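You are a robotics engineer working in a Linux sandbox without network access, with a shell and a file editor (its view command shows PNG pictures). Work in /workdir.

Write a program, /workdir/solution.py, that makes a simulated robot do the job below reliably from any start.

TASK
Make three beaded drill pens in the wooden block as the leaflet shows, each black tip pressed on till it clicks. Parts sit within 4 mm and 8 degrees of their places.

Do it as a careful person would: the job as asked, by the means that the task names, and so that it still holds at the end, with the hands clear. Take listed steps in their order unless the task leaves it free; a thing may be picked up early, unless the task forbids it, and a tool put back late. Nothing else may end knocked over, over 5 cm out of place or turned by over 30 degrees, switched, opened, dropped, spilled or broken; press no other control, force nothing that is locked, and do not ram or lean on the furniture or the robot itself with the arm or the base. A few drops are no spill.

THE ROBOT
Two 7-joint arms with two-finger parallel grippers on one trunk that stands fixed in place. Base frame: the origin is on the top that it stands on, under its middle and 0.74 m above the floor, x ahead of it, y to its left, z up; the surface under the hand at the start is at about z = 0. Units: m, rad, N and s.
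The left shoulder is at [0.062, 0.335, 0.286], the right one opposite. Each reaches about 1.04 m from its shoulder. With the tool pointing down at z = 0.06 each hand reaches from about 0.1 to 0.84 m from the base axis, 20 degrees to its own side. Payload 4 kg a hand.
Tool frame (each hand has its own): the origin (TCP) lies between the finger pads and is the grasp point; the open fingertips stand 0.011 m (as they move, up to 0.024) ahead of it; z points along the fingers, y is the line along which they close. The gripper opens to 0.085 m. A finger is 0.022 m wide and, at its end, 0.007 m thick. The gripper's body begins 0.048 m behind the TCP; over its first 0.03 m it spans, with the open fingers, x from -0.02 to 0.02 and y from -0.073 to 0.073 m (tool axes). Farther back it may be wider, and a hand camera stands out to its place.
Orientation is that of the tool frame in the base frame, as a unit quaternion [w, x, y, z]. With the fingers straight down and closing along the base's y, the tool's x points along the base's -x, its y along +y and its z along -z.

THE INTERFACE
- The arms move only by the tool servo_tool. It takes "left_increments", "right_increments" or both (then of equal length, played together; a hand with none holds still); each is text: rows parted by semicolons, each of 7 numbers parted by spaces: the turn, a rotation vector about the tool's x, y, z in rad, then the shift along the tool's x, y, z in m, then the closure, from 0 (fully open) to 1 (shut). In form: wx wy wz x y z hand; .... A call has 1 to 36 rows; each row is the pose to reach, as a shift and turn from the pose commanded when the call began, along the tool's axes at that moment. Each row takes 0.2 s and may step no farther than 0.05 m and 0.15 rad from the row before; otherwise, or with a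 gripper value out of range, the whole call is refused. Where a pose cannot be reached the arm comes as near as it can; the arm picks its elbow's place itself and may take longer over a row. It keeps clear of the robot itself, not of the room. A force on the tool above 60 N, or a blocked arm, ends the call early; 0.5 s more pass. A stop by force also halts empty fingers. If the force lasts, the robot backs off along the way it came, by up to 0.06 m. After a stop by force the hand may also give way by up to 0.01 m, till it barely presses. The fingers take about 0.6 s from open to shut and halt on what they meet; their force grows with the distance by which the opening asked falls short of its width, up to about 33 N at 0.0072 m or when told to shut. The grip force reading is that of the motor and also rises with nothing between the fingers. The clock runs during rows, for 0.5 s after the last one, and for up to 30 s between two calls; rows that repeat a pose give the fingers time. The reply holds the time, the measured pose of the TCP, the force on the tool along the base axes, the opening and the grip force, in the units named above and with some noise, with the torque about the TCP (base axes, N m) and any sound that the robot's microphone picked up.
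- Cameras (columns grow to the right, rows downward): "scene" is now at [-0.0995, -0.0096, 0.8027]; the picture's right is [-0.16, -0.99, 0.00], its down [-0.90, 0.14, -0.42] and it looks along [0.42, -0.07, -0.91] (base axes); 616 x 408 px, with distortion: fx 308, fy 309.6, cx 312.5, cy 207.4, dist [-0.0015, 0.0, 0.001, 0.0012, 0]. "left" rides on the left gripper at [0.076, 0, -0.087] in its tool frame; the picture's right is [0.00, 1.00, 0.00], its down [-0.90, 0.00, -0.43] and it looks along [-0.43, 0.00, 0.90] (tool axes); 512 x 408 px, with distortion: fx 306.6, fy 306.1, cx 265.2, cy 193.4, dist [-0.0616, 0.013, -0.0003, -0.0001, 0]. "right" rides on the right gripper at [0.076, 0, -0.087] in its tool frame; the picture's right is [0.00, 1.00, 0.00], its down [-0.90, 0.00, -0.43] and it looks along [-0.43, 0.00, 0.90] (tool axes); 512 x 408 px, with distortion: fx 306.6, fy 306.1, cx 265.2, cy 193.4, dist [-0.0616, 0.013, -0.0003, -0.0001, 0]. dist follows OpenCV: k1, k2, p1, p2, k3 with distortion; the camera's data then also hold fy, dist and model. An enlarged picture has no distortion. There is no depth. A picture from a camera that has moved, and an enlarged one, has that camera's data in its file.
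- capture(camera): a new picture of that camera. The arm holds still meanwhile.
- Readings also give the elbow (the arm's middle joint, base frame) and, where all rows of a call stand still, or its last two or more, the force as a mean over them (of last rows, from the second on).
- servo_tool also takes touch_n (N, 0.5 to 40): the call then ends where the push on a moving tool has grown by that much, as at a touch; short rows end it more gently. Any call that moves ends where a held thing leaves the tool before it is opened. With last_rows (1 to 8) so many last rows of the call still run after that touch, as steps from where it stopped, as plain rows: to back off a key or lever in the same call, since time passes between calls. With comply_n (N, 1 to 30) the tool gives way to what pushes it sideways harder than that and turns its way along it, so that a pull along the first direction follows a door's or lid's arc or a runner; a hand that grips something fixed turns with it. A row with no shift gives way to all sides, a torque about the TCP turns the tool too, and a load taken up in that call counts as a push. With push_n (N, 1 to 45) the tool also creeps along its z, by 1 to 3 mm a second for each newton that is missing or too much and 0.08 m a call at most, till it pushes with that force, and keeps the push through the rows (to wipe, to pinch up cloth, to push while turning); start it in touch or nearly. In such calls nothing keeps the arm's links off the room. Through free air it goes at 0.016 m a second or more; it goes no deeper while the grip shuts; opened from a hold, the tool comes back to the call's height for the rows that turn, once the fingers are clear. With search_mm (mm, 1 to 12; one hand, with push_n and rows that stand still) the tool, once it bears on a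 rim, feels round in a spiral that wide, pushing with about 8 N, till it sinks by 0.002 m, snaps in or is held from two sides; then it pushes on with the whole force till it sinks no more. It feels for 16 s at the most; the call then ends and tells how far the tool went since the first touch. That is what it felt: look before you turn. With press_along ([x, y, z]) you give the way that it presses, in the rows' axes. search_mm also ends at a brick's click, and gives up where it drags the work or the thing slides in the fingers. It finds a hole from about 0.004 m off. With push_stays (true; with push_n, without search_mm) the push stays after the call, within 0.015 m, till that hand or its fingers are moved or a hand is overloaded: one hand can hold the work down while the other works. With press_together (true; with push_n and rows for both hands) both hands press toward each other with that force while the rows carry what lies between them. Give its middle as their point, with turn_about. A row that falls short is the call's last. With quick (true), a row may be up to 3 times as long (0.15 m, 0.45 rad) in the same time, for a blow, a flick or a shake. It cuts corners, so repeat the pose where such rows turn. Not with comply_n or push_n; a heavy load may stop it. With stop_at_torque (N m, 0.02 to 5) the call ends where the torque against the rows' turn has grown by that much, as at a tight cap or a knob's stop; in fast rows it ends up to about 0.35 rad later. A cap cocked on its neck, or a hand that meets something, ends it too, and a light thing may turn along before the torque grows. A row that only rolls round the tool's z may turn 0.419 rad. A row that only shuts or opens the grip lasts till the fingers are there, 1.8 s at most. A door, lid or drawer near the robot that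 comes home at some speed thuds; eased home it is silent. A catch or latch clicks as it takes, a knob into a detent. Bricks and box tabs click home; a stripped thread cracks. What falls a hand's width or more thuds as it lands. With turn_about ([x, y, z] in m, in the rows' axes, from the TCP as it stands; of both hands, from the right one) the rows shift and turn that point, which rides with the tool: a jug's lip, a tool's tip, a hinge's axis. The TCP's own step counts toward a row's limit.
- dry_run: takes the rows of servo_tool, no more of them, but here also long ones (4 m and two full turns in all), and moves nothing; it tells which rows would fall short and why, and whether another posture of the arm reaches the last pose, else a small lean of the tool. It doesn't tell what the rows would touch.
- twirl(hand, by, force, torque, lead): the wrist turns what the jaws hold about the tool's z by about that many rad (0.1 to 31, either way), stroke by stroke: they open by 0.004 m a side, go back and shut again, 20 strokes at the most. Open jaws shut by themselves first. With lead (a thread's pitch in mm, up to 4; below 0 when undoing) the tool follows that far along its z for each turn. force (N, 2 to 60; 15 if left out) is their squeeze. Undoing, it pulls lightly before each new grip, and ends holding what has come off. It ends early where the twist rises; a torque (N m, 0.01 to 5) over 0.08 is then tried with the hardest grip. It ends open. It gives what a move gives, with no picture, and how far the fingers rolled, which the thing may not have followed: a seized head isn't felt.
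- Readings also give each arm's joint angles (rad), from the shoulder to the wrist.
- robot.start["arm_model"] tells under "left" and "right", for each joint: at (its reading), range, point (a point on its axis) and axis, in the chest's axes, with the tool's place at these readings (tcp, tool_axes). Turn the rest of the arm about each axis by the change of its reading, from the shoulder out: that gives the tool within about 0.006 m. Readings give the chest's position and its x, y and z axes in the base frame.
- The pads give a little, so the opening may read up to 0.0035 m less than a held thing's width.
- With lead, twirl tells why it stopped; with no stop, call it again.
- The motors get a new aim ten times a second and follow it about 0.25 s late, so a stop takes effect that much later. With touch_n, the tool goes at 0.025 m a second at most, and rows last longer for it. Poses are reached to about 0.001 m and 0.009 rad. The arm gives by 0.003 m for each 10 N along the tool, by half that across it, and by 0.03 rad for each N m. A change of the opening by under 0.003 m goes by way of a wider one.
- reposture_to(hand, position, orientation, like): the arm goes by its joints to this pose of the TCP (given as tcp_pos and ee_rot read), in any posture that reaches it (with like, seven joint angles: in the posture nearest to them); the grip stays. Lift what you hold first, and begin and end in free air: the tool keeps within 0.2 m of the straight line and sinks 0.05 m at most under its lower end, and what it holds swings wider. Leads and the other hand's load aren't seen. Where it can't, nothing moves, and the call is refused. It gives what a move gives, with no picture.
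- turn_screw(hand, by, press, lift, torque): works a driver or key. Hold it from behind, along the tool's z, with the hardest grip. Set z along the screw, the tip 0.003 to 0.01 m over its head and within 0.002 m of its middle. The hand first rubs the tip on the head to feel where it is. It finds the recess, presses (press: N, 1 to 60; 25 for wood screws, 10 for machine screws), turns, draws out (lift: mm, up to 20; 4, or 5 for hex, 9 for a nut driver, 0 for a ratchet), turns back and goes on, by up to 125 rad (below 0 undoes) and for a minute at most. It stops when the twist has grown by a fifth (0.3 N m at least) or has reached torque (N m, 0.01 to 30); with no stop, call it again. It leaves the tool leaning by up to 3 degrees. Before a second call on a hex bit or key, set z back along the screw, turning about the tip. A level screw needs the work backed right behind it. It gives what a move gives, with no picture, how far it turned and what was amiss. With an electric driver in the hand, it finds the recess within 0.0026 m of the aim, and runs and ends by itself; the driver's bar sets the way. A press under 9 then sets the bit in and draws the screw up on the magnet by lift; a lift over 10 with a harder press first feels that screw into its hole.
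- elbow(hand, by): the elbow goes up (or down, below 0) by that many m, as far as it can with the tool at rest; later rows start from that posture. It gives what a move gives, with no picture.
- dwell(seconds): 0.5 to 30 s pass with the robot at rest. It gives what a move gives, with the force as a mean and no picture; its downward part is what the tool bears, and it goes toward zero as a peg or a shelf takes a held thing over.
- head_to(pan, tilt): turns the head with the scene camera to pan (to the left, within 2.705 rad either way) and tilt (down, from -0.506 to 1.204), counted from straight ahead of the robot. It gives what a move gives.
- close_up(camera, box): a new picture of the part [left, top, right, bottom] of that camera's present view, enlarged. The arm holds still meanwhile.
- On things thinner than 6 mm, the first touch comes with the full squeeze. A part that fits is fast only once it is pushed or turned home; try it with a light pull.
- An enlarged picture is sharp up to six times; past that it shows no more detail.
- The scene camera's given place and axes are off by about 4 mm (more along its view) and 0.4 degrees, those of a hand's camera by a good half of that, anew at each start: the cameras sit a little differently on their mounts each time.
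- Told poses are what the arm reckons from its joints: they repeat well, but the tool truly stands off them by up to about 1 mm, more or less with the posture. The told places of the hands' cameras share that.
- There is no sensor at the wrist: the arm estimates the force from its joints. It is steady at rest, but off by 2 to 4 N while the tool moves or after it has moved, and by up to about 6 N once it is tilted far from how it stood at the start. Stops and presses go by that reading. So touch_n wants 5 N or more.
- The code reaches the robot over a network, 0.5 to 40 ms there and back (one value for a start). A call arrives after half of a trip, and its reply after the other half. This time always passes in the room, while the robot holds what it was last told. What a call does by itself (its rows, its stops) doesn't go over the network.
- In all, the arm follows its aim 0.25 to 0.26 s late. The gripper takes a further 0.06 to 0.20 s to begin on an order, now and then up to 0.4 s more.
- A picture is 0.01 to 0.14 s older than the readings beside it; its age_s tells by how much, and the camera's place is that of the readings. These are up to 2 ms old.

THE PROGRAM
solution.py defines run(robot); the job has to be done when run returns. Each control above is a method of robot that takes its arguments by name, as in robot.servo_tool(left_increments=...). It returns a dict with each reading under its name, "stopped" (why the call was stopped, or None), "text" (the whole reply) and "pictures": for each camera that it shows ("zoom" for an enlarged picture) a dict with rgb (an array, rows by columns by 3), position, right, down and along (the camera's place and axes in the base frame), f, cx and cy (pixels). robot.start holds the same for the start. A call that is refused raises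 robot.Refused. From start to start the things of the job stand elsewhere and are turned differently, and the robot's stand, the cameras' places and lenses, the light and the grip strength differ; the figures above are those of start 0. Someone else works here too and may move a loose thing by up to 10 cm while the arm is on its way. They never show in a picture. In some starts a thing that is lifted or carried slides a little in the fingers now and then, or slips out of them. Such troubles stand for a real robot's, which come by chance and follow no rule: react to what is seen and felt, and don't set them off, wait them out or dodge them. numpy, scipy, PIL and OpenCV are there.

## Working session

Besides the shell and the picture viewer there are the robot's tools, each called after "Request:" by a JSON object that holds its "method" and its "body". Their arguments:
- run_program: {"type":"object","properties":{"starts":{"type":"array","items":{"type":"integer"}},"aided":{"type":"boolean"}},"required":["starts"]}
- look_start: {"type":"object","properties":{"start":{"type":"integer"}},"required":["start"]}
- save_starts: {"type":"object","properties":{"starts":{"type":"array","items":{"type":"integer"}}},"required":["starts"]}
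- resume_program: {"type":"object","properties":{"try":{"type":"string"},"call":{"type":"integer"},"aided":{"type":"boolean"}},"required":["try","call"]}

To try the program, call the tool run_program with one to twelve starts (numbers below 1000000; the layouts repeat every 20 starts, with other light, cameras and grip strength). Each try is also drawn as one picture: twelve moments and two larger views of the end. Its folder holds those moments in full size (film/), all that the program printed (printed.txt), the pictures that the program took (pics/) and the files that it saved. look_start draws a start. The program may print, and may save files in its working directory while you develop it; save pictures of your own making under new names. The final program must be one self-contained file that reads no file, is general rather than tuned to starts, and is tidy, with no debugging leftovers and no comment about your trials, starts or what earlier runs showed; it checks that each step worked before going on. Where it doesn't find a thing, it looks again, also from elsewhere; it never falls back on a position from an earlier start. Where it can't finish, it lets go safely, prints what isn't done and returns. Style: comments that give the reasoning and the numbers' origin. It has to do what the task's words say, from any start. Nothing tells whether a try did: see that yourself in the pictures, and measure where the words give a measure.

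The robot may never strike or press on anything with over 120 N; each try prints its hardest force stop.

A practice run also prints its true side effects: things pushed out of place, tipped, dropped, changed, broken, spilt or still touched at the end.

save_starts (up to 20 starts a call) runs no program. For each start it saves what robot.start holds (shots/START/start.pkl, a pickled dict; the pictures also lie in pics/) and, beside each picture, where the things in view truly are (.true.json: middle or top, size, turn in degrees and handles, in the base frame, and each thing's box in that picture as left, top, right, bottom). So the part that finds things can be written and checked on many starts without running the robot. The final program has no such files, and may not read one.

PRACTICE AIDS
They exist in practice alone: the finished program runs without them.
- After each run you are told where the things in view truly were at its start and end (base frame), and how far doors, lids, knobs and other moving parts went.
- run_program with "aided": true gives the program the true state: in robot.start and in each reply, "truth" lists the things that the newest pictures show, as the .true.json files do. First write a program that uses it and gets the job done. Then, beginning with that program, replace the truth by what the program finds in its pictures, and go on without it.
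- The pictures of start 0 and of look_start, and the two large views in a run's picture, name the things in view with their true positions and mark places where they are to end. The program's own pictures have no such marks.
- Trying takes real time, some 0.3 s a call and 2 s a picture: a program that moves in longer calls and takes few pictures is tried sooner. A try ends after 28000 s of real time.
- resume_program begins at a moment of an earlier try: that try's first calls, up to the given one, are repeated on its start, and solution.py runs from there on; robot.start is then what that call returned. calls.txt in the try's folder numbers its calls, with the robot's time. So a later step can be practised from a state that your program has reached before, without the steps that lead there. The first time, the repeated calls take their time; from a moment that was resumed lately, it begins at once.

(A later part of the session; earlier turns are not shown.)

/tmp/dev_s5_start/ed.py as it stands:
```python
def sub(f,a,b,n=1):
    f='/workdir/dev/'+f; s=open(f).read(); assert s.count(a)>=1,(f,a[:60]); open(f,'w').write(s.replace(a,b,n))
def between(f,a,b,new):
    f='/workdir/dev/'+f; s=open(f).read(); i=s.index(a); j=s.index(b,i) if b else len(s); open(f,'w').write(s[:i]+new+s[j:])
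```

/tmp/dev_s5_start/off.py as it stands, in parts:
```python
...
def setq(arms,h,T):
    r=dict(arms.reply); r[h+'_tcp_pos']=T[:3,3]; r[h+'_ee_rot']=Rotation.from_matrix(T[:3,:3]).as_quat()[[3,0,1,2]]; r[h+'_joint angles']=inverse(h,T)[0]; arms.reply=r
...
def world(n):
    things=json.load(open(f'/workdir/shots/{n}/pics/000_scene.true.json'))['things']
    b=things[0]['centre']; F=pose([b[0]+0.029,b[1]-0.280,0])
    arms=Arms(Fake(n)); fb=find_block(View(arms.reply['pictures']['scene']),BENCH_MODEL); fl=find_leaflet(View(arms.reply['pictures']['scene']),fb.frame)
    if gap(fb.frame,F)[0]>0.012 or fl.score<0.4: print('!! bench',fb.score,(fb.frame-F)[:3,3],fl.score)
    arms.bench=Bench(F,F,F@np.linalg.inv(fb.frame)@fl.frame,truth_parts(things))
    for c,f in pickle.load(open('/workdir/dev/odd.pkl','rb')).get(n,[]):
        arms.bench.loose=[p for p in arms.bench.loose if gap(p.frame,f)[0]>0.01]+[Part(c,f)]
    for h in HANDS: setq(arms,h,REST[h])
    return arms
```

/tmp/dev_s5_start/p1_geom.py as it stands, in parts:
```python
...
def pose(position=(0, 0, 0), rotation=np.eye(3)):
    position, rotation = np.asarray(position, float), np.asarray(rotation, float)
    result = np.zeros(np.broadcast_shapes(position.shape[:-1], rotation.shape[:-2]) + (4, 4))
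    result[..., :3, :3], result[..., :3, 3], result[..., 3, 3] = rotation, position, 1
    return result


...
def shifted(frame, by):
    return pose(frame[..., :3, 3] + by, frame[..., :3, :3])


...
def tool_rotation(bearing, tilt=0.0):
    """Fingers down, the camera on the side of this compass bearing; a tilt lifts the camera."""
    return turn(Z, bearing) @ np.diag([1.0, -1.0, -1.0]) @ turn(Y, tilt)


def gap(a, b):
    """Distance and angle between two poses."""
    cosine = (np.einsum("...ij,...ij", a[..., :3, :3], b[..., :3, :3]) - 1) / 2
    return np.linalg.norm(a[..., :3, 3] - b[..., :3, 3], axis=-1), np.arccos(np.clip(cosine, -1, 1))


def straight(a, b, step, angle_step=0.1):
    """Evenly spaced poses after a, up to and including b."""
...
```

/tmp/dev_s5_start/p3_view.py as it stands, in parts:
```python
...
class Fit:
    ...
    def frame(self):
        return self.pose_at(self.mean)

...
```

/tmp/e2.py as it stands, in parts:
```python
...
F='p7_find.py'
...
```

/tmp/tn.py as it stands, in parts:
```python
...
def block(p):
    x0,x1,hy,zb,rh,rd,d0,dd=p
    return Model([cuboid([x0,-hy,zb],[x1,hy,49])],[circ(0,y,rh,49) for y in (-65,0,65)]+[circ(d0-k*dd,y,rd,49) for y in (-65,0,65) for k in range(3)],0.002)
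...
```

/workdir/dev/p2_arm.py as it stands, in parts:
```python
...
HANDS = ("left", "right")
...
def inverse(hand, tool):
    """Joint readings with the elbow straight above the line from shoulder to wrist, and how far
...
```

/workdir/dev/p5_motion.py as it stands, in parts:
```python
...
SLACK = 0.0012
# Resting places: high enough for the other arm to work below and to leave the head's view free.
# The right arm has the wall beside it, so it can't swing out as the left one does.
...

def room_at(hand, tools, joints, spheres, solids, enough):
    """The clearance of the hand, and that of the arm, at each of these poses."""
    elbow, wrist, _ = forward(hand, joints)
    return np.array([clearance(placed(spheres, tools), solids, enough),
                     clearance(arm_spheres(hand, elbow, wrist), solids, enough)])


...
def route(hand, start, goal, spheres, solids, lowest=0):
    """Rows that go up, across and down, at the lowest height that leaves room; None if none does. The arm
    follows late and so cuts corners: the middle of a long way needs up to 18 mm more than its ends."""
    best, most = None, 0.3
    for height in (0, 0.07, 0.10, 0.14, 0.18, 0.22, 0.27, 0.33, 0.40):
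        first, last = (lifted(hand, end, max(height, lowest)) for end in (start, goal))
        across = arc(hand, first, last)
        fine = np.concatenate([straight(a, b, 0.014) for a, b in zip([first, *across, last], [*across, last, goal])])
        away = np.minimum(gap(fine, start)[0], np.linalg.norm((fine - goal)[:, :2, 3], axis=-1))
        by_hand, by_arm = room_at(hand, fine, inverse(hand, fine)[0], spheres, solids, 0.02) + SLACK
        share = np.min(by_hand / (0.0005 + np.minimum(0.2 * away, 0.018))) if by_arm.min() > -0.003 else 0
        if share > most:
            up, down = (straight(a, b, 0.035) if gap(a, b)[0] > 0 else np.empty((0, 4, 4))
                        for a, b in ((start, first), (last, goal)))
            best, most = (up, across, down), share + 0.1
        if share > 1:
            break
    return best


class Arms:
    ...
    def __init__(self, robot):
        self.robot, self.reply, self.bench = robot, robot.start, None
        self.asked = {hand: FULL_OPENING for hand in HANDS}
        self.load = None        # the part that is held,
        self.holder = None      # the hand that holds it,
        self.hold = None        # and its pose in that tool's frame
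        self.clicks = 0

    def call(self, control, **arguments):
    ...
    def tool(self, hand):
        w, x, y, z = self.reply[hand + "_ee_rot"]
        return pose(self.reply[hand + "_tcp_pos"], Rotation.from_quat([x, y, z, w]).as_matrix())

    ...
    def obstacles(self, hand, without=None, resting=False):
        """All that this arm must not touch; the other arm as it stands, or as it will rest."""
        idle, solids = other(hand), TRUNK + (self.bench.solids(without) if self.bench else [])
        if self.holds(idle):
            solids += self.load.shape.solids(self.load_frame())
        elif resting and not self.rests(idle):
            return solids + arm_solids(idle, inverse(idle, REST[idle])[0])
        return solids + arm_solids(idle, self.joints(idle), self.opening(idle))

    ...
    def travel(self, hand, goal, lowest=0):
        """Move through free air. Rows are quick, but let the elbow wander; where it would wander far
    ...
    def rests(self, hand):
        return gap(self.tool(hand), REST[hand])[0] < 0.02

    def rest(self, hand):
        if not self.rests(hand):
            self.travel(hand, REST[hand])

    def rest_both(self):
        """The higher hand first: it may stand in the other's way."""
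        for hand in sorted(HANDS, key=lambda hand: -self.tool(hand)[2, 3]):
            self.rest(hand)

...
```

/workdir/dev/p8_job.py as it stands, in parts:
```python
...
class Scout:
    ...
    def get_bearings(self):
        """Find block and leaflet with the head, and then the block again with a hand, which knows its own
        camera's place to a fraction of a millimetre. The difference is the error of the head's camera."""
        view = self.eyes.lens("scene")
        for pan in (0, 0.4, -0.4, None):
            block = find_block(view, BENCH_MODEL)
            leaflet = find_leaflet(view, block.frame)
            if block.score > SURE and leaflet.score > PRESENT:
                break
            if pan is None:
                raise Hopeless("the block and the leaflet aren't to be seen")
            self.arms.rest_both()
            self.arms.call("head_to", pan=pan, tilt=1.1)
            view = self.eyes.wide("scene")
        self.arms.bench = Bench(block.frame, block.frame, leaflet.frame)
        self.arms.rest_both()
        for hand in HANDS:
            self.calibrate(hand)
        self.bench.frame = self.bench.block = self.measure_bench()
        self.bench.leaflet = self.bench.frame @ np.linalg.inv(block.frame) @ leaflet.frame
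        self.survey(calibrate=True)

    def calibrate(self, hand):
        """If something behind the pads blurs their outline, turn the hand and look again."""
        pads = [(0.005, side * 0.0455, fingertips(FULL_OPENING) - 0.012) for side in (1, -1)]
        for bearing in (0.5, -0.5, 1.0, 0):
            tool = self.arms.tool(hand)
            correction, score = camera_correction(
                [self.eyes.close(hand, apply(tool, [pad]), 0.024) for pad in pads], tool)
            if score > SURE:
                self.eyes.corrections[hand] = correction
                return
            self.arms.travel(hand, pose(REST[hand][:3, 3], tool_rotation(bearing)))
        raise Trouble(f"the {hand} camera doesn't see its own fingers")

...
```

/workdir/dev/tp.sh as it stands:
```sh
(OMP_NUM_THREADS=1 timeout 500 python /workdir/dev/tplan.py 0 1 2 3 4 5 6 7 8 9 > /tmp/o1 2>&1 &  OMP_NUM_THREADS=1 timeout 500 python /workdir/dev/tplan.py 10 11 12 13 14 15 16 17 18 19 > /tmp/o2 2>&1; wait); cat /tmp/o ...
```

```bash
cd /workdir; cat > /tmp/e.py <<'E'
exec(open('/workdir/dev/ed.py').read())
M='p5_motion.py'
sub(M,'''        fine = np.concatenate([straight(a, b, 0.014) for a, b in zip([first, *across, last], [*across, last, goal])])
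''','''        corners = [start, first, *across, last, goal]
        legs = [straight(a, b, 0.014) for a, b in zip(corners, corners[1:])]
        fine = np.concatenate(legs)
''')
sub(M,'''        share = np.min(by_hand / (0.0005 + np.minimum(0.2 * away, 0.018))) if by_arm.min() > -0.003 else 0
''','''        # Straight up is the hand's way out of wherever it is; the arm is drawn 19 mm too thick all round.
        share = min((by_hand / (0.0005 + np.minimum(0.2 * away, 0.018)))[len(legs[0]):].min(), 1 + by_arm.min() / 0.019)
''')
between(M,'# Resting places:','\n\ndef room_at','''# Resting places, their y counted from the block: high enough for the other arm to work below and to
# leave the head's view free. The right one is as far out as the wall beside the table lets it be.
REST = {"left": pose([0.33, 0.55, 0.36], tool_rotation(0)), "right": pose([0.38, -0.455, 0.42], tool_rotation(0))}
''')
sub(M,'inverse(idle, REST[idle])[0])','inverse(idle, self.rest_poses[idle])[0])')
sub(M,'gap(self.tool(hand), REST[hand])[0]','gap(self.tool(hand), self.rest_poses[hand])[0]')
sub(M,'self.travel(hand, REST[hand])','self.travel(hand, self.rest_poses[hand])')
sub(M,'''        self.load = None        # the part that is held,''','''        self.rest_poses = {hand: self.tool(hand) for hand in HANDS}
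        self.load = None        # the part that is held,''')
J='p8_job.py'
sub(J,'''            self.arms.rest_both()
            self.arms.call("head_to"''','''            self.arms.call("head_to"''')
sub(J,'''leaflet.frame)
        self.arms.rest_both()
''','''leaflet.frame)
        self.arms.rest_poses = {hand: shifted(REST[hand], block.frame[1, 3] * Y) for hand in HANDS}
        self.arms.rest_both()
''')
sub(J,'pose(REST[hand][:3, 3], tool_rotation(bearing))','pose(tool[:3, 3], tool_rotation(bearing))')
sub('off.py',"    for h in HANDS: setq(arms,h,REST[h])","    arms.rest_poses={h:shifted(REST[h],F[1,3]*Y) for h in HANDS}\n    for h in HANDS: setq(arms,h,arms.rest_poses[h])")
s=open('/workdir/dev/tplan.py').read().replace('REST[','arms.rest_poses[').replace("'NOarms.rest_poses","'NOREST"); open('/workdir/dev/tplan.py','w').write(s)
E
python /tmp/e.py; dev/mk.sh; grep -n "REST" dev/p*.py | cut -c1-150; sh dev/tp.sh | sed 's/; sil r/;/g; s/ w3//g; s/<0.[0-9]>; //g' | cut -c1-250
```

```text
dev/p5_motion.py:21:REST = {"left": pose([0.33, 0.55, 0.36], tool_rotation(0)), "right": pose([0.38, -0.455, 0.42], tool_rotation(0))}
dev/p8_job.py:88:        self.arms.rest_poses = {hand: shifted(REST[hand], block.frame[1, 3] * Y) for hand in HANDS}
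0 13s 3.7 t10/80 (-0,6); 3.2 t15/75 (0,7); 3.1 t10/80 (-0,10); bla l 9.0 t35/55 (2,0) ->LAY 7s
1 5s 3.8 t10/80 (0,7); 3.2 t10/80 (0,7); 3.2 t10/80 (-0,10); lil l 5.2 t18/60 (-2,5)
2 18s 5.2 t28/70 (0,5); NOWATCH0; 1.5 t10/10 (-2,9) ->LAY 5s; 4.5 t28/70 (-0,5); NOWATCH0; 2.6 t21/7 (0,10) ->LAY 7s; 3.2 t11/80 (-0,7)
3 37s 3.7 t10/80 (-0,6); 3.1 t10/80 (-0,6); 3.1 t10/80 (-0,10); lil r 2.9 t26/7 (0,4) ->LAY 15s; lil l 6.8 t40/50 (0,1); pur l 7.3 t30/60 (2,2); SLIDE black right z33 t43 [-16. -28.   0.] 6+0s; bla l 6.1 t12/5 (2,2) ->LAY 7s; bla l 8.1 t35/55 (2,0) -
4 35s 3.7 t10/80 (-0,6); 3.6 t5/85 (4,7); 4.3 t22/80 (0,6); pur l 7.2 t55/35 (-6,5); SLIDE black left z30 t14 [-16. -28.   0.] 8+0s; bla l 3.7 t8/5 (-0,2) ->LAY 10s; bla l 8.6 t35/55 (2,0) ->LAY 7s
5 6s 3.6 t10/80 (-0,6); 3.1 t10/80 (-0,6); 3.1 t10/80 (-0,10); tea l 5.1 t1/60 (-8,6); blu l 7.1 t50/40 (-6,3)
6 21s 5.2 t28/70 (0,5); NOWATCH0; 1.5 t10/10 (-2,9) ->LAY 4s; 4.5 t28/70 (-0,5); NOWATCH0; 2.6 t21/7 (0,10) ->LAY 7s; 3.2 t11/80 (-0,7); red r 5.4 t30/30 (8,4)
7 13s 3.7 t10/80 (-0,7); 3.2 t10/80 (-0,7); 3.6 t5/85 (4,7); bla l 5.1 t4/0 (8,3) ->LAY 7s; bla l 7.5 t45/45 (-4,1) ->LAY
8 6s 3.8 t15/75 (0,7); 3.0 t10/80 (-0,6); 3.1 t10/80 (-0,10); lil r 6.5 t29/60 (-4,3)
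9 17s 3.8 t10/80 (-0,6); 3.1 t10/80 (-0,6); 3.1 t10/80 (-0,10); lil r 2.5 t23/15 (0,4) ->LAY 11s; lil r 5.5 t30/60 (2,1)
10 5s 3.8 t15/75 (0,7); 3.0 t10/80 (-0,6); 3.1 t10/80 (-0,10)
11 5s 3.8 t10/80 (-0,6); 3.1 t10/80 (-0,6); 4.1 t14/80 (0,6)
12 6s 4.2 t18/75 (-0,6); 4.4 t25/75 (0,6); 4.8 t21/85 (4,9); lil l 6.7 t55/60 (-4,5); tea r 6.4 t35/55 (6,3)
13 40s 3.7 t10/80 (-0,6); 4.3 t18/75 (-8,8); 4.3 t22/80 (0,6); lil r 3.0 t30/30 (0,0); lil l 4.2 t37/5 (-2,5) ->LAY 11s; lil l 5.0 t30/60 (2,1); blu r 2.2 t0/0 (2,3) ->LAY 18s; blu r 6.2 t50/40 (-6,4)
14 6s 3.8 t10/80 (-0,7); 3.6 t14/80 (0,6); 4.2 t22/80 (0,6)
15 19s 5.2 t28/70 (-0,5); NOWATCH0; 1.3 t10/10 (-0,9) ->LAY 4s; 4.5 t28/70 (-0,5); NOWATCH0; 1.9 t20/5 (-2,10) ->LAY 6s; 3.7 t18/80 (-0,7)
16 9s 3.8 t15/75 (0,7); 3.1 t10/80 (-0,6); 3.1 t10/80 (-0,10)
17 5s 3.6 t10/80 (-0,6); 3.1 t10/80 (-0,6); 3.1 t10/80 (-0,10); lil r 5.8 t51/60 (-2,7)
18 10s 4.1 t5/85 (4,6); 4.9 t25/75 (-0,7); NOWATCH0; 1.3 t10/5 (-2,9) ->LAY 4s; 3.1 t11/80 (0,7)
19 5s 3.7 t10/80 (-0,6); 3.6 t5/85 (4,7); 4.3 t11/85 (4,7); red r 3.0 t0/45 (2,5)
```

```bash
cd /workdir && wc -l dev/p*.py dev/q_trace.py solution.py && ls
```

```text
     9 dev/p0_head.py
    71 dev/p1_geom.py
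   176 dev/p2_arm.py
   215 dev/p3_view.py
   195 dev/p4_kit.py
    35 dev/p4b_fingers.py
   216 dev/p5_motion.py
   313 dev/p6_plan.py
   226 dev/p7_find.py
   574 dev/p8_job.py
    79 dev/q_trace.py
  2109 solution.py
  4218 total
__pycache__
dev
pics
runs
shots
solution.py
start0
```

```bash
cd /workdir && cat dev/p0_head.py dev/p1_geom.py dev/p2_arm.py dev/p3_view.py
```

```text
"""Make three beaded drill pens in the wooden block."""

from collections import Counter
from dataclasses import dataclass, field, replace

import cv2
import numpy as np
from scipy.spatial import ConvexHull
from scipy.spatial.transform import Rotation


# ------------------------------------------------------------------------------------------------
# Geometry. A pose is a 4 x 4 matrix; most helpers also take stacks of them.
# ------------------------------------------------------------------------------------------------

X, Y, Z = np.eye(3)


def unit(v):
    v = np.asarray(v, float)
    return v / np.maximum(np.linalg.norm(v, axis=-1, keepdims=True), 1e-12)


def wrap(angle, period=2 * np.pi):
    return (angle + period / 2) % period - period / 2


def grid(*ranges):
    return [values.ravel() for values in np.meshgrid(*(np.arange(*limits) for limits in ranges))]


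def turn(axis, angle):
    """Rotation matrix about an axis; a stack of them for an array of angles."""
    angle = np.asarray(angle, float)
    vectors = (angle[..., None] * unit(axis)).reshape(-1, 3)
    return Rotation.from_rotvec(vectors).as_matrix().reshape(angle.shape + (3, 3))


def pose(position=(0, 0, 0), rotation=np.eye(3)):
    position, rotation = np.asarray(position, float), np.asarray(rotation, float)
    result = np.zeros(np.broadcast_shapes(position.shape[:-1], rotation.shape[:-2]) + (4, 4))
    result[..., :3, :3], result[..., :3, 3], result[..., 3, 3] = rotation, position, 1
    return result


def apply(frame, points):
    return np.asarray(points) @ np.swapaxes(frame[..., :3, :3], -1, -2) + frame[..., None, :3, 3]


def shifted(frame, by):
    return pose(frame[..., :3, 3] + by, frame[..., :3, :3])


def frame_along(axis, hint=X):
    """A rotation whose z is the given axis and whose x is as near to the hint as it can be."""
    z = unit(axis)
    y = np.cross(z, hint)
    y = unit(y if np.linalg.norm(y) > 1e-3 else np.cross(z, [0.3, 0.8, 0.5]))
    return np.column_stack([np.cross(y, z), y, z])


def tool_rotation(bearing, tilt=0.0):
    """Fingers down, the camera on the side of this compass bearing; a tilt lifts the camera."""
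    return turn(Z, bearing) @ np.diag([1.0, -1.0, -1.0]) @ turn(Y, tilt)


def gap(a, b):
    """Distance and angle between two poses."""
    cosine = (np.einsum("...ij,...ij", a[..., :3, :3], b[..., :3, :3]) - 1) / 2
    return np.linalg.norm(a[..., :3, 3] - b[..., :3, 3], axis=-1), np.arccos(np.clip(cosine, -1, 1))


def straight(a, b, step, angle_step=0.1):
    """Evenly spaced poses after a, up to and including b."""
    distance, angle = gap(a, b)
    count = int(max(distance / step, angle / angle_step)) + 1
    share = np.arange(1, count + 1)[:, None] / count
    change = Rotation.from_matrix(b[:3, :3] @ a[:3, :3].T).as_rotvec()
    return pose(a[:3, 3] + share * (b[:3, 3] - a[:3, 3]),
                Rotation.from_rotvec(share * change).as_matrix() @ a[:3, :3])


# ------------------------------------------------------------------------------------------------
# The robot's body. The lengths and signs are those of robot.start["arm_model"] with all joints at
# zero; its sideways offsets of under 7 mm are left out, since this model only judges reach and
# clearance. The hand's outline was measured in pictures that the other hand took of it.
# ------------------------------------------------------------------------------------------------

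HANDS = ("left", "right")
SHOULDER = {"left": np.array([0.06, 0.33, 0.2857]), "right": np.array([0.06, -0.33, 0.2857])}
JOINT_SIGN = {"left": np.array([-1, 1, 1, 1, 1, 1, 1]), "right": np.array([1, 1, -1, 1, -1, 1, -1])}
UPPER_ARM, FOREARM, WRIST_TO_TCP = 0.4208, 0.3143, 0.3095
JOINT_LIMIT = np.array([3.054, 2.199, 3.054, 2.530, 3.054, 2.042, 3.054])
JOINT_SPARE = np.array([0.35, 0.15, 0.35, 0.06, 0.35, 0.12, 0.40])
HALF_TURN = np.diag([-1.0, -1.0, 1.0])
FULL_OPENING = 0.085
CAMERA_AT, CAMERA_LOOKS = np.array([0.076, 0, -0.087]), unit([-0.43, 0, 0.903])


def other(hand):
    return HANDS[1 - HANDS.index(hand)]


def forward(hand, joints):
    """Elbow, wrist and tool pose for joint readings."""
    a = np.moveaxis(np.asarray(joints) * JOINT_SIGN[hand], -1, 0)
    upper = turn(Z, a[0]) @ turn(Y, a[1])
    fore = upper @ turn(Z, a[2]) @ turn(Y, a[3])
    tool = fore @ turn(Z, a[4]) @ turn(Y, a[5]) @ turn(Z, a[6]) @ HALF_TURN
    elbow = SHOULDER[hand] + UPPER_ARM * upper[..., 2]
    wrist = elbow + FOREARM * fore[..., 2]
    return elbow, wrist, pose(wrist + WRIST_TO_TCP * tool[..., 2], tool)


def inverse(hand, tool):
    """Joint readings with the elbow straight above the line from shoulder to wrist, and how far
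    (rad) they stay inside their working range; that is negative for a pose out of reach."""
    reach = tool[..., :3, 3] - WRIST_TO_TCP * tool[..., :3, 2] - SHOULDER[hand]
    span = np.linalg.norm(reach, axis=-1)
    bend = np.arccos(np.clip((span**2 - UPPER_ARM**2 - FOREARM**2) / (2 * UPPER_ARM * FOREARM), -1, 1))
    swing = np.arctan2(reach[..., 1], reach[..., 0])
    lean = np.arccos(reach[..., 2] / span) - np.arctan2(FOREARM * np.sin(bend),
                                                        UPPER_ARM + FOREARM * np.cos(bend))
    rest = np.swapaxes(turn(Z, swing) @ turn(Y, lean + bend), -1, -2) @ tool[..., :3, :3] @ HALF_TURN
    joints = np.stack([swing, lean, 0 * swing, bend, np.arctan2(rest[..., 1, 2], rest[..., 0, 2]),
                       np.arccos(np.clip(rest[..., 2, 2], -1, 1)),
                       np.arctan2(rest[..., 2, 1], -rest[..., 2, 0])], -1) * JOINT_SIGN[hand]
    spare = np.min(JOINT_LIMIT - JOINT_SPARE - np.abs(joints), axis=-1)
    # A stretched elbow or a straight wrist is a singular posture, where joints would have to race.
    return joints, np.minimum(spare, np.minimum(joints[..., 3] - 0.35, joints[..., 5] - 0.35))


def fingertips(opening):
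    """How far the fingertips stand ahead of the TCP: they swing on links 57 mm long."""
    return -0.0328 + np.sqrt(0.0572**2 - (np.asarray(opening) / 2 - 0.0056) ** 2)


def hand_spheres(opening):
    """The hand as rows of x, y, z, radius and the berth that each piece is to be given."""
    tip, face = fingertips(opening), opening / 2
    knuckle = np.array([face + 0.020, tip - 0.049])
    spheres = []
    for side in (1, -1):
        for back in (0.0035, 0.008):
            spheres += [(x, side * (face + 0.0035), tip - back, 0.0037, 0.001)
                        for x in (-0.0078, -0.0026, 0.0026, 0.0078)]
        for back in (0.013, 0.021, 0.029, 0.037):
            spheres += [(x, side * (face + 0.0066), tip - back, 0.007, 0.002) for x in (-0.005, 0.005)]
        for share in (0, 0.33, 0.67, 1):
            y, z = knuckle + share * (np.array([0.057, -0.075]) - knuckle)
            spheres += [(x, side * y, z, 0.014, 0.004) for x in (-0.007, 0.007)]
        for y, z in ((face + 0.010, tip - 0.048), (face / 2 + 0.015, -0.045), (0.022, -0.060), (0.006, -0.058)):
            spheres += [(x, side * y, z, 0.010, 0.002) for x in (-0.010, 0.010)]
        spheres += [(0, side * 0.022, -0.080, 0.025, 0.004), (0.068, side * 0.030, -0.158, 0.025, 0.006)]
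    spheres += [(0, 0, z, 0.041, 0.006) for z in (-0.100, -0.130, -0.160, -0.200, -0.240, -0.275)]
    spheres += [(0.085, 0, -0.099, 0.023, 0.006), (0.055, 0, -0.120, 0.014, 0.006),
                (0.066, 0, -0.158, 0.025, 0.006), (-0.036, 0, -0.101, 0.026, 0.004), (0, 0, -0.058, 0.010, 0.002)]
    return np.array(spheres)


def arm_spheres(hand, elbow, wrist):
    """Upper arm and forearm in the same form, in the base frame."""
    share = np.linspace(0, 1, 6)[:, None]
    elbow, wrist = elbow[..., None, :], wrist[..., None, :]
    centres = np.concatenate([SHOULDER[hand] + share[2:] * (elbow - SHOULDER[hand]),
                              elbow + share[1:] * (wrist - elbow)], axis=-2)
    return np.concatenate([centres, np.broadcast_to([0.055, 0.010], centres.shape[:-1] + (2,))], -1)


def placed(spheres, frames):
    centres = apply(frames, spheres[:, :3])
    return np.concatenate([centres, np.broadcast_to(spheres[:, 3:], centres.shape[:-1] + (2,))], -1)


@dataclass
class Solid:
    """An obstacle: a box with these half sizes, or the upright cylinder that fits in it."""
    frame: np.ndarray
    half: np.ndarray
    is_round: bool = False

    def __post_init__(self):
        self.extent = np.abs(self.frame[:3, :3]) @ self.half

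    def distance(self, points):
        x, y, z = np.moveaxis(np.abs((points - self.frame[:3, 3]) @ self.frame[:3, :3]), -1, 0)
        if self.is_round:
            x, y = 0, np.sqrt(x * x + y * y)
        return np.sqrt(sum(np.maximum(value - half, 0) ** 2 for value, half in zip((x, y, z), self.half)))


def box(frame, low, high):
    low, high = np.asarray(low, float), np.asarray(high, float)
    return Solid(frame @ pose((low + high) / 2), (high - low) / 2)


def cylinder(start, end, radius):
    start, end = np.asarray(start, float), np.asarray(end, float)
    half = np.array([radius, radius, np.linalg.norm(end - start) / 2])
    return Solid(pose((start + end) / 2, frame_along(end - start)), half, True)


def arm_solids(hand, joints, opening=FULL_OPENING):
    """An arm that stands still, as an obstacle; its shoulder is wider than the column that carries it."""
    elbow, wrist, tool = forward(hand, joints)
    upper, fore = unit(elbow - SHOULDER[hand]), unit(wrist - elbow)
    return [cylinder(SHOULDER[hand] - 0.05 * upper, elbow + 0.05 * upper, 0.062),
            cylinder(elbow - 0.05 * fore, wrist + 0.05 * fore, 0.058),
            box(tool, [-0.062, -0.058, -0.36], [0.11, 0.058, -0.072]),
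            box(tool, [-0.022, -0.075, -0.09], [0.022, 0.075, -0.018]),
            box(tool, [-0.014, -opening / 2 - 0.016, -0.02], [0.014, opening / 2 + 0.016, 0.025])]


# The columns under the shoulders, and the head's pole with its foot and bracket.
TRUNK = [cylinder(top * [1, 1, 0], top + 0.045 * Z, 0.048) for top in SHOULDER.values()] + [
    cylinder([0, 0, 0], [0, 0, 0.045], 0.051),
    box(np.eye(4), [-0.10, -0.03, 0.04], [0.074, 0.03, 0.11]),
    cylinder([0, 0, 0.1], [-0.12, 0, 0.75], 0.03),
    box(np.eye(4), [-0.20, -0.08, 0.72], [-0.04, 0.08, 0.9])]


def clearance(spheres, solids, enough=0.03):
    """For each set of spheres, the least room that is left beyond their berths."""
    room = np.full(len(spheres), enough)
    if len(spheres):
        centres, reach = spheres[..., :3], spheres[0, :, 3] + spheres[0, :, 4]
        low, high = centres.min(0), centres.max(0)
        middles, extents = np.array([(solid.frame[:3, 3], solid.extent) for solid in solids]).swapaxes(0, 1)[:, :, None]
        apart = (np.abs(middles - (low + high) / 2) - extents - (high - low) / 2).max(-1)
        for solid, near in zip(solids, apart < reach + enough):
            if near.any():
                room = np.minimum(room, np.min(solid.distance(centres[:, near]) - reach[near], axis=-1))
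    return room


def hidden(eye, points, solids):
    """Whether one of the solids stands between the eye and each of the points."""
    sight = (eye - points)[..., None, :]
    along = np.geomspace(0.004, 0.8 * np.linalg.norm(sight, axis=-1).min(), 60)
    line = points[..., None, :] + unit(sight) * along[:, None]
    return np.any([solid.distance(line).min(-1) < 0.002 for solid in solids], axis=0)


def follow(hand, joints, path):
    """The joint readings along a path of tool poses. The arm picks its elbow's place by turning its
    joints as little as it can, so the pseudo-inverse foretells it."""
    nudges, course = np.vstack([np.zeros(7), 1e-5 * np.eye(7)]), []
    for target in path:
        for _ in range(2):
            poses = np.concatenate([forward(hand, joints + nudges)[2], target[None]])
            turns = Rotation.from_matrix(poses[1:, :3, :3] @ poses[0, :3, :3].T).as_rotvec()
            steps = np.hstack([poses[1:, :3, 3] - poses[0, :3, 3], turns])
            jacobian = steps[:7].T / 1e-5
            joints = joints + jacobian.T @ np.linalg.solve(jacobian @ jacobian.T + 1e-5 * np.eye(6), steps[7])
        course.append(joints)
    return np.array(course)


# ------------------------------------------------------------------------------------------------
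# Pictures, and fitting a thing's known edges to them
# ------------------------------------------------------------------------------------------------

DIRECTIONS = 8      # edges are sorted by their direction into so many maps


class View:
    """A picture with its camera. The correction moves the told camera pose to the true one."""

    def __init__(self, picture, correction=np.eye(4)):
        self.rgb = picture["rgb"]
        axes = np.column_stack([picture["right"], picture["down"], picture["along"]])
        self.told = pose(picture["position"], Rotation.from_matrix(axes).as_matrix())
        self.frame = self.told @ correction
        self.focal = np.array([picture["f"], picture.get("fy", picture["f"])])
        self.centre = np.array([picture["cx"], picture["cy"]])
        self.distortion = np.array(picture.get("dist", np.zeros(5)), float)
        self.size = np.array(self.rgb.shape[1::-1])
        # In logarithms, light and colour cast become offsets; the 12 keeps the grain in the dark down.
        self.tones = np.log(self.rgb.astype(np.float32) + 12)
        self.thin_edges, self.edge_maps = None, {}

    @property
    def position(self):
        return self.frame[:3, 3]

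    def depth(self, points):
        return (np.asarray(points) - self.position) @ self.frame[:3, 2]

    def scale(self, point):
        """Pixels per metre at this point."""
        return self.focal[0] / max(self.depth(point), 1e-3)

    def project(self, points):
        local = (np.asarray(points) - self.position) @ self.frame[:3, :3]
        flat = local[..., :2] / np.maximum(local[..., 2:], 1e-3)
        if self.distortion.any():
            k1, k2, p1, p2, k3 = self.distortion
            x, y = flat[..., 0], flat[..., 1]
            r2 = np.minimum(x * x + y * y, 3.0)
            radial = 1 + r2 * (k1 + r2 * (k2 + r2 * k3))
            flat = np.stack([x * radial + 2 * p1 * x * y + p2 * (r2 + 2 * x * x),
                             y * radial + p1 * (r2 + 2 * y * y) + 2 * p2 * x * y], -1)
        return flat * self.focal + self.centre

    def ray(self, pixel):
        flat = (np.asarray(pixel, float) - self.centre) / self.focal
        if self.distortion.any():
            flat = cv2.undistortPoints(flat.reshape(-1, 1, 2), np.eye(3), self.distortion).reshape(flat.shape)
        return unit(np.concatenate([flat, np.ones_like(flat[..., :1])], -1) @ self.frame[:3, :3].T)

    def level_with(self, point, height):
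        """Where the line of sight through the point passes this height."""
        sight = point - self.position
        return self.position + sight * (height - self.position[2]) / sight[2]

    def inside(self, pixels, border=0):
        return np.all((pixels >= border) & (pixels <= self.size - 1 - border), axis=-1)

    def tones_at(self, points):
        """The tones at a two-dimensional array of points."""
        pixels = self.project(points).astype(np.float32)
        return cv2.remap(self.tones, pixels, None, cv2.INTER_LINEAR, borderMode=cv2.BORDER_REPLICATE)

    def find_edges(self):
        """Edges one pixel wide, with their direction and a strength from 0 to 1. A change of hue counts
        for more than one of brightness, which every shadow has."""
        smooth = cv2.GaussianBlur(self.tones, (0, 0), 1.1)
        grey = smooth.mean(-1, keepdims=True)
        channels = np.concatenate([grey, 1.6 * (smooth - grey)], -1)
        dx, dy = (cv2.Sobel(channels, -1, *order, scale=1 / 8) for order in ((1, 0), (0, 1)))
        xx, yy, xy = (dx * dx).sum(-1), (dy * dy).sum(-1), (dx * dy).sum(-1)
        angle = np.arctan2(2 * xy, xx - yy) / 2
        steep = np.sqrt((xx + yy + np.hypot(xx - yy, 2 * xy)) / 2)
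        grid = np.stack(np.meshgrid(*map(np.arange, self.size)), -1).astype(np.float32)
        step = np.stack([np.cos(angle), np.sin(angle)], -1)
        ridge = np.all([steep >= cv2.remap(steep, grid + side * step, None, cv2.INTER_LINEAR)
                        for side in (1, -1)], axis=0)
        above_grain = np.maximum(steep - 2 * np.median(steep), 0) * ridge
        rows, columns = np.nonzero(above_grain)
        strength = above_grain[rows, columns]
        return rows, columns, angle[rows, columns], strength / (strength + 0.015)

    def edges(self, blur):
        """How near each pixel is to an edge of each direction, to within about blur pixels; with the
        factor by which these maps are smaller than the picture."""
        level = max(int(round(np.log2(blur))), 0)
        if level not in self.edge_maps:
            self.thin_edges = self.thin_edges or self.find_edges()
            rows, columns, angle, strength = self.thin_edges
            shrink = 2 ** max(level - 1, 0)
            sigma = 2**level / shrink
            maps = np.zeros((DIRECTIONS, *(self.size[::-1] // shrink + 2)), np.float32)
            cells = tuple(np.rint(index / shrink).astype(int) for index in (rows, columns))
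            for k, layer in enumerate(maps):
                np.add.at(layer, cells, strength * np.cos(angle - k * np.pi / DIRECTIONS) ** 8)
                layer[:] = cv2.GaussianBlur(layer, (0, 0), sigma) * np.sqrt(2 * np.pi) * sigma / shrink
            self.edge_maps[level] = np.minimum(maps, 0.9), shrink
        return self.edge_maps[level]


class Model:
    """Convex bodies, and flat marks given as (outline, normal), as points along all their edges."""

    def __init__(self, bodies=(), marks=(), spacing=0.001):
        self.planes, edges = [], []
        for corners in bodies:
            hull = ConvexHull(corners)
            self.planes.append(np.unique(hull.equations.round(7), axis=0))
            for face, corner in zip(*np.nonzero(hull.neighbors > np.arange(len(hull.neighbors))[:, None])):
                normals = hull.equations[[face, hull.neighbors[face, corner]], :3]
                if normals[0] @ normals[1] < 0.9999:
                    edges.append((*corners[np.delete(hull.simplices[face], corner)], *normals))
        for outline, normal in marks:
            edges += [(a, b, normal, normal) for a, b in zip(outline, outline[1:])]
        start, end, first, second = np.swapaxes(np.array(edges), 0, 1)
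        counts = np.ceil(np.linalg.norm(end - start, axis=-1) / spacing).astype(int)
        edge = np.repeat(np.arange(len(edges)), counts)
        self.steps = ((end - start) / counts[:, None])[edge]
        self.points = start[edge] + self.steps * np.concatenate([np.arange(n) + 0.5 for n in counts])[:, None]
        self.normals = np.array([first[edge], second[edge]])
        # Inside the outline, an edge shows only if it is a mark or a crease of over 25 degrees.
        bend = (first * second).sum(-1)[edge]
        self.inner_weight = np.where(bend > 0.9999, 1.0, np.where(bend < 0.9, 0.4, 0))
        # A mark may lie at the bottom of a countersink, which the convex bodies don't have.
        self.surface = self.points + 0.002 * (bend > 0.9999)[:, None] * self.normals[0]

    def hides(self, frame, eye, points):
        """Which of the points lie behind these bodies. They count as a little smaller than they are,
        so as not to hide their own surface."""
        local = apply(np.linalg.inv(frame), np.vstack([eye, points]))
        hidden = np.zeros(len(points), bool)
        for planes in self.planes:
            slope = (local[1:] - local[0]) @ planes[:, :3].T
            meets = -(planes[:, :3] @ local[0] + planes[:, 3] + 0.0002) / np.where(slope == 0, 1e-12, slope)
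            enters = np.where(slope < 0, meets, 0).max(-1)
            hidden |= enters < np.where(slope >= 0, meets, 1).min(-1).clip(max=1)
        return hidden

    def seen(self, frame, view, cover):
        """The edge points in view: their places, their directions in the picture and their weights."""
        facing = ((apply(np.linalg.inv(frame), [view.position]) - self.points) * self.normals).sum(-1) > 0
        weights = np.where(facing[0] != facing[1], 1.0, facing[0] * self.inner_weight)
        keep = np.flatnonzero(weights)
        points, steps = apply(frame, self.points[keep]), self.steps[keep] @ frame[:3, :3].T
        pixels = view.project(points)
        along = view.project(points + steps) - pixels
        shown = view.inside(pixels, 2)
        shown[shown] = ~self.hides(frame, view.position, apply(frame, self.surface[keep[shown]]))
        for model, place in cover:
            shown[shown] = ~model.hides(place, view.position, points[shown])
        across = np.arctan2(along[:, 1], along[:, 0]) + np.pi / 2
        directions = np.rint(across / np.pi * DIRECTIONS).astype(int) % DIRECTIONS
        return points[shown], directions[shown], (weights[keep] * np.linalg.norm(along, axis=-1))[shown]


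class Fit:
    """The search for a model's pose near a guess. It may shift along and turn about the given axes by
    about the six spreads. Each stage draws poses at random, keeps the tenth that lies best on the
    picture's edges, and draws again round those; later stages use sharper edges."""

    def __init__(self, model, guess, spread, axes=np.eye(3)):
        self.model, self.guess, self.spread, self.axes = model, guess, np.asarray(spread, float), axes
        self.mean, self.scatter, self.score = np.zeros(6), np.eye(6), 0.0
        self.random = np.random.default_rng(0)

    def pose_at(self, offset):
        shift, twist = (offset * self.spread).reshape(2, 3) @ self.axes.T
        return pose(self.guess[:3, 3] + shift, Rotation.from_rotvec(twist).as_matrix() @ self.guess[:3, :3])

    @property
    def frame(self):
        return self.pose_at(self.mean)

    def scorer(self, view, cover, blur, most_points):
        """A function that scores many offsets at once, taking the edges to move in step with them."""
        frame = self.frame
        points, directions, weights = self.model.seen(frame, view, cover)
        if len(points) < 8:
            return lambda offsets: np.zeros(len(offsets))
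        pick = slice(None, None, len(points) // most_points + 1)
        points, directions, weights = points[pick], directions[pick], weights[pick] / weights[pick].sum()
        maps, shrink = view.edges(blur * view.scale(points.mean(0)))
        nudged = np.array([self.pose_at(self.mean + nudge) for nudge in 0.01 * np.eye(6)]) @ np.linalg.inv(frame)
        pixels, mean = view.project(points) / shrink, self.mean
        slopes = ((view.project(apply(nudged, points)) / shrink - pixels) / 0.01).reshape(6, -1)

        def score(offsets):
            moved = pixels + ((offsets - mean) @ slopes).reshape(len(offsets), -1, 2)
            cells = np.rint(moved).astype(int).clip(0, np.array(maps.shape[:0:-1]) - 1)
            return maps[directions, cells[..., 1], cells[..., 0]] @ weights
        return score

    def refine(self, views, blurs, cover=(), draws=400):
        for blur in blurs:
            scorers = [self.scorer(view, cover, blur, draws // 2) for view in views]
            for _ in range(3):
                offsets = self.mean + self.random.standard_normal((draws, 6)) @ np.linalg.cholesky(self.scatter).T
                scores = np.mean([score(offsets) for score in scorers], axis=0) - 0.004 * (offsets**2).sum(-1)
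                best = offsets[np.argsort(scores)[-draws // 10:]] - self.mean
                self.mean = self.mean + best.mean(0)
                self.scatter = 0.15 * self.scatter + 0.85 * best.T @ best / len(best)
        self.score = np.mean([self.scorer(view, cover, blurs[-1], 1000)(self.mean[None])[0] for view in views])
        return self


def best_fit(fits, views, blurs, cover=(), draws=300):
    """Refine rival guesses side by side, and drop the worse half of them after each stage."""
    for blur in blurs:
        fits = sorted((fit.refine(views, [blur], cover, draws) for fit in fits), key=lambda fit: -fit.score)
        fits = fits[:max(len(fits) // 2, 3)]
    return fits[0]
```

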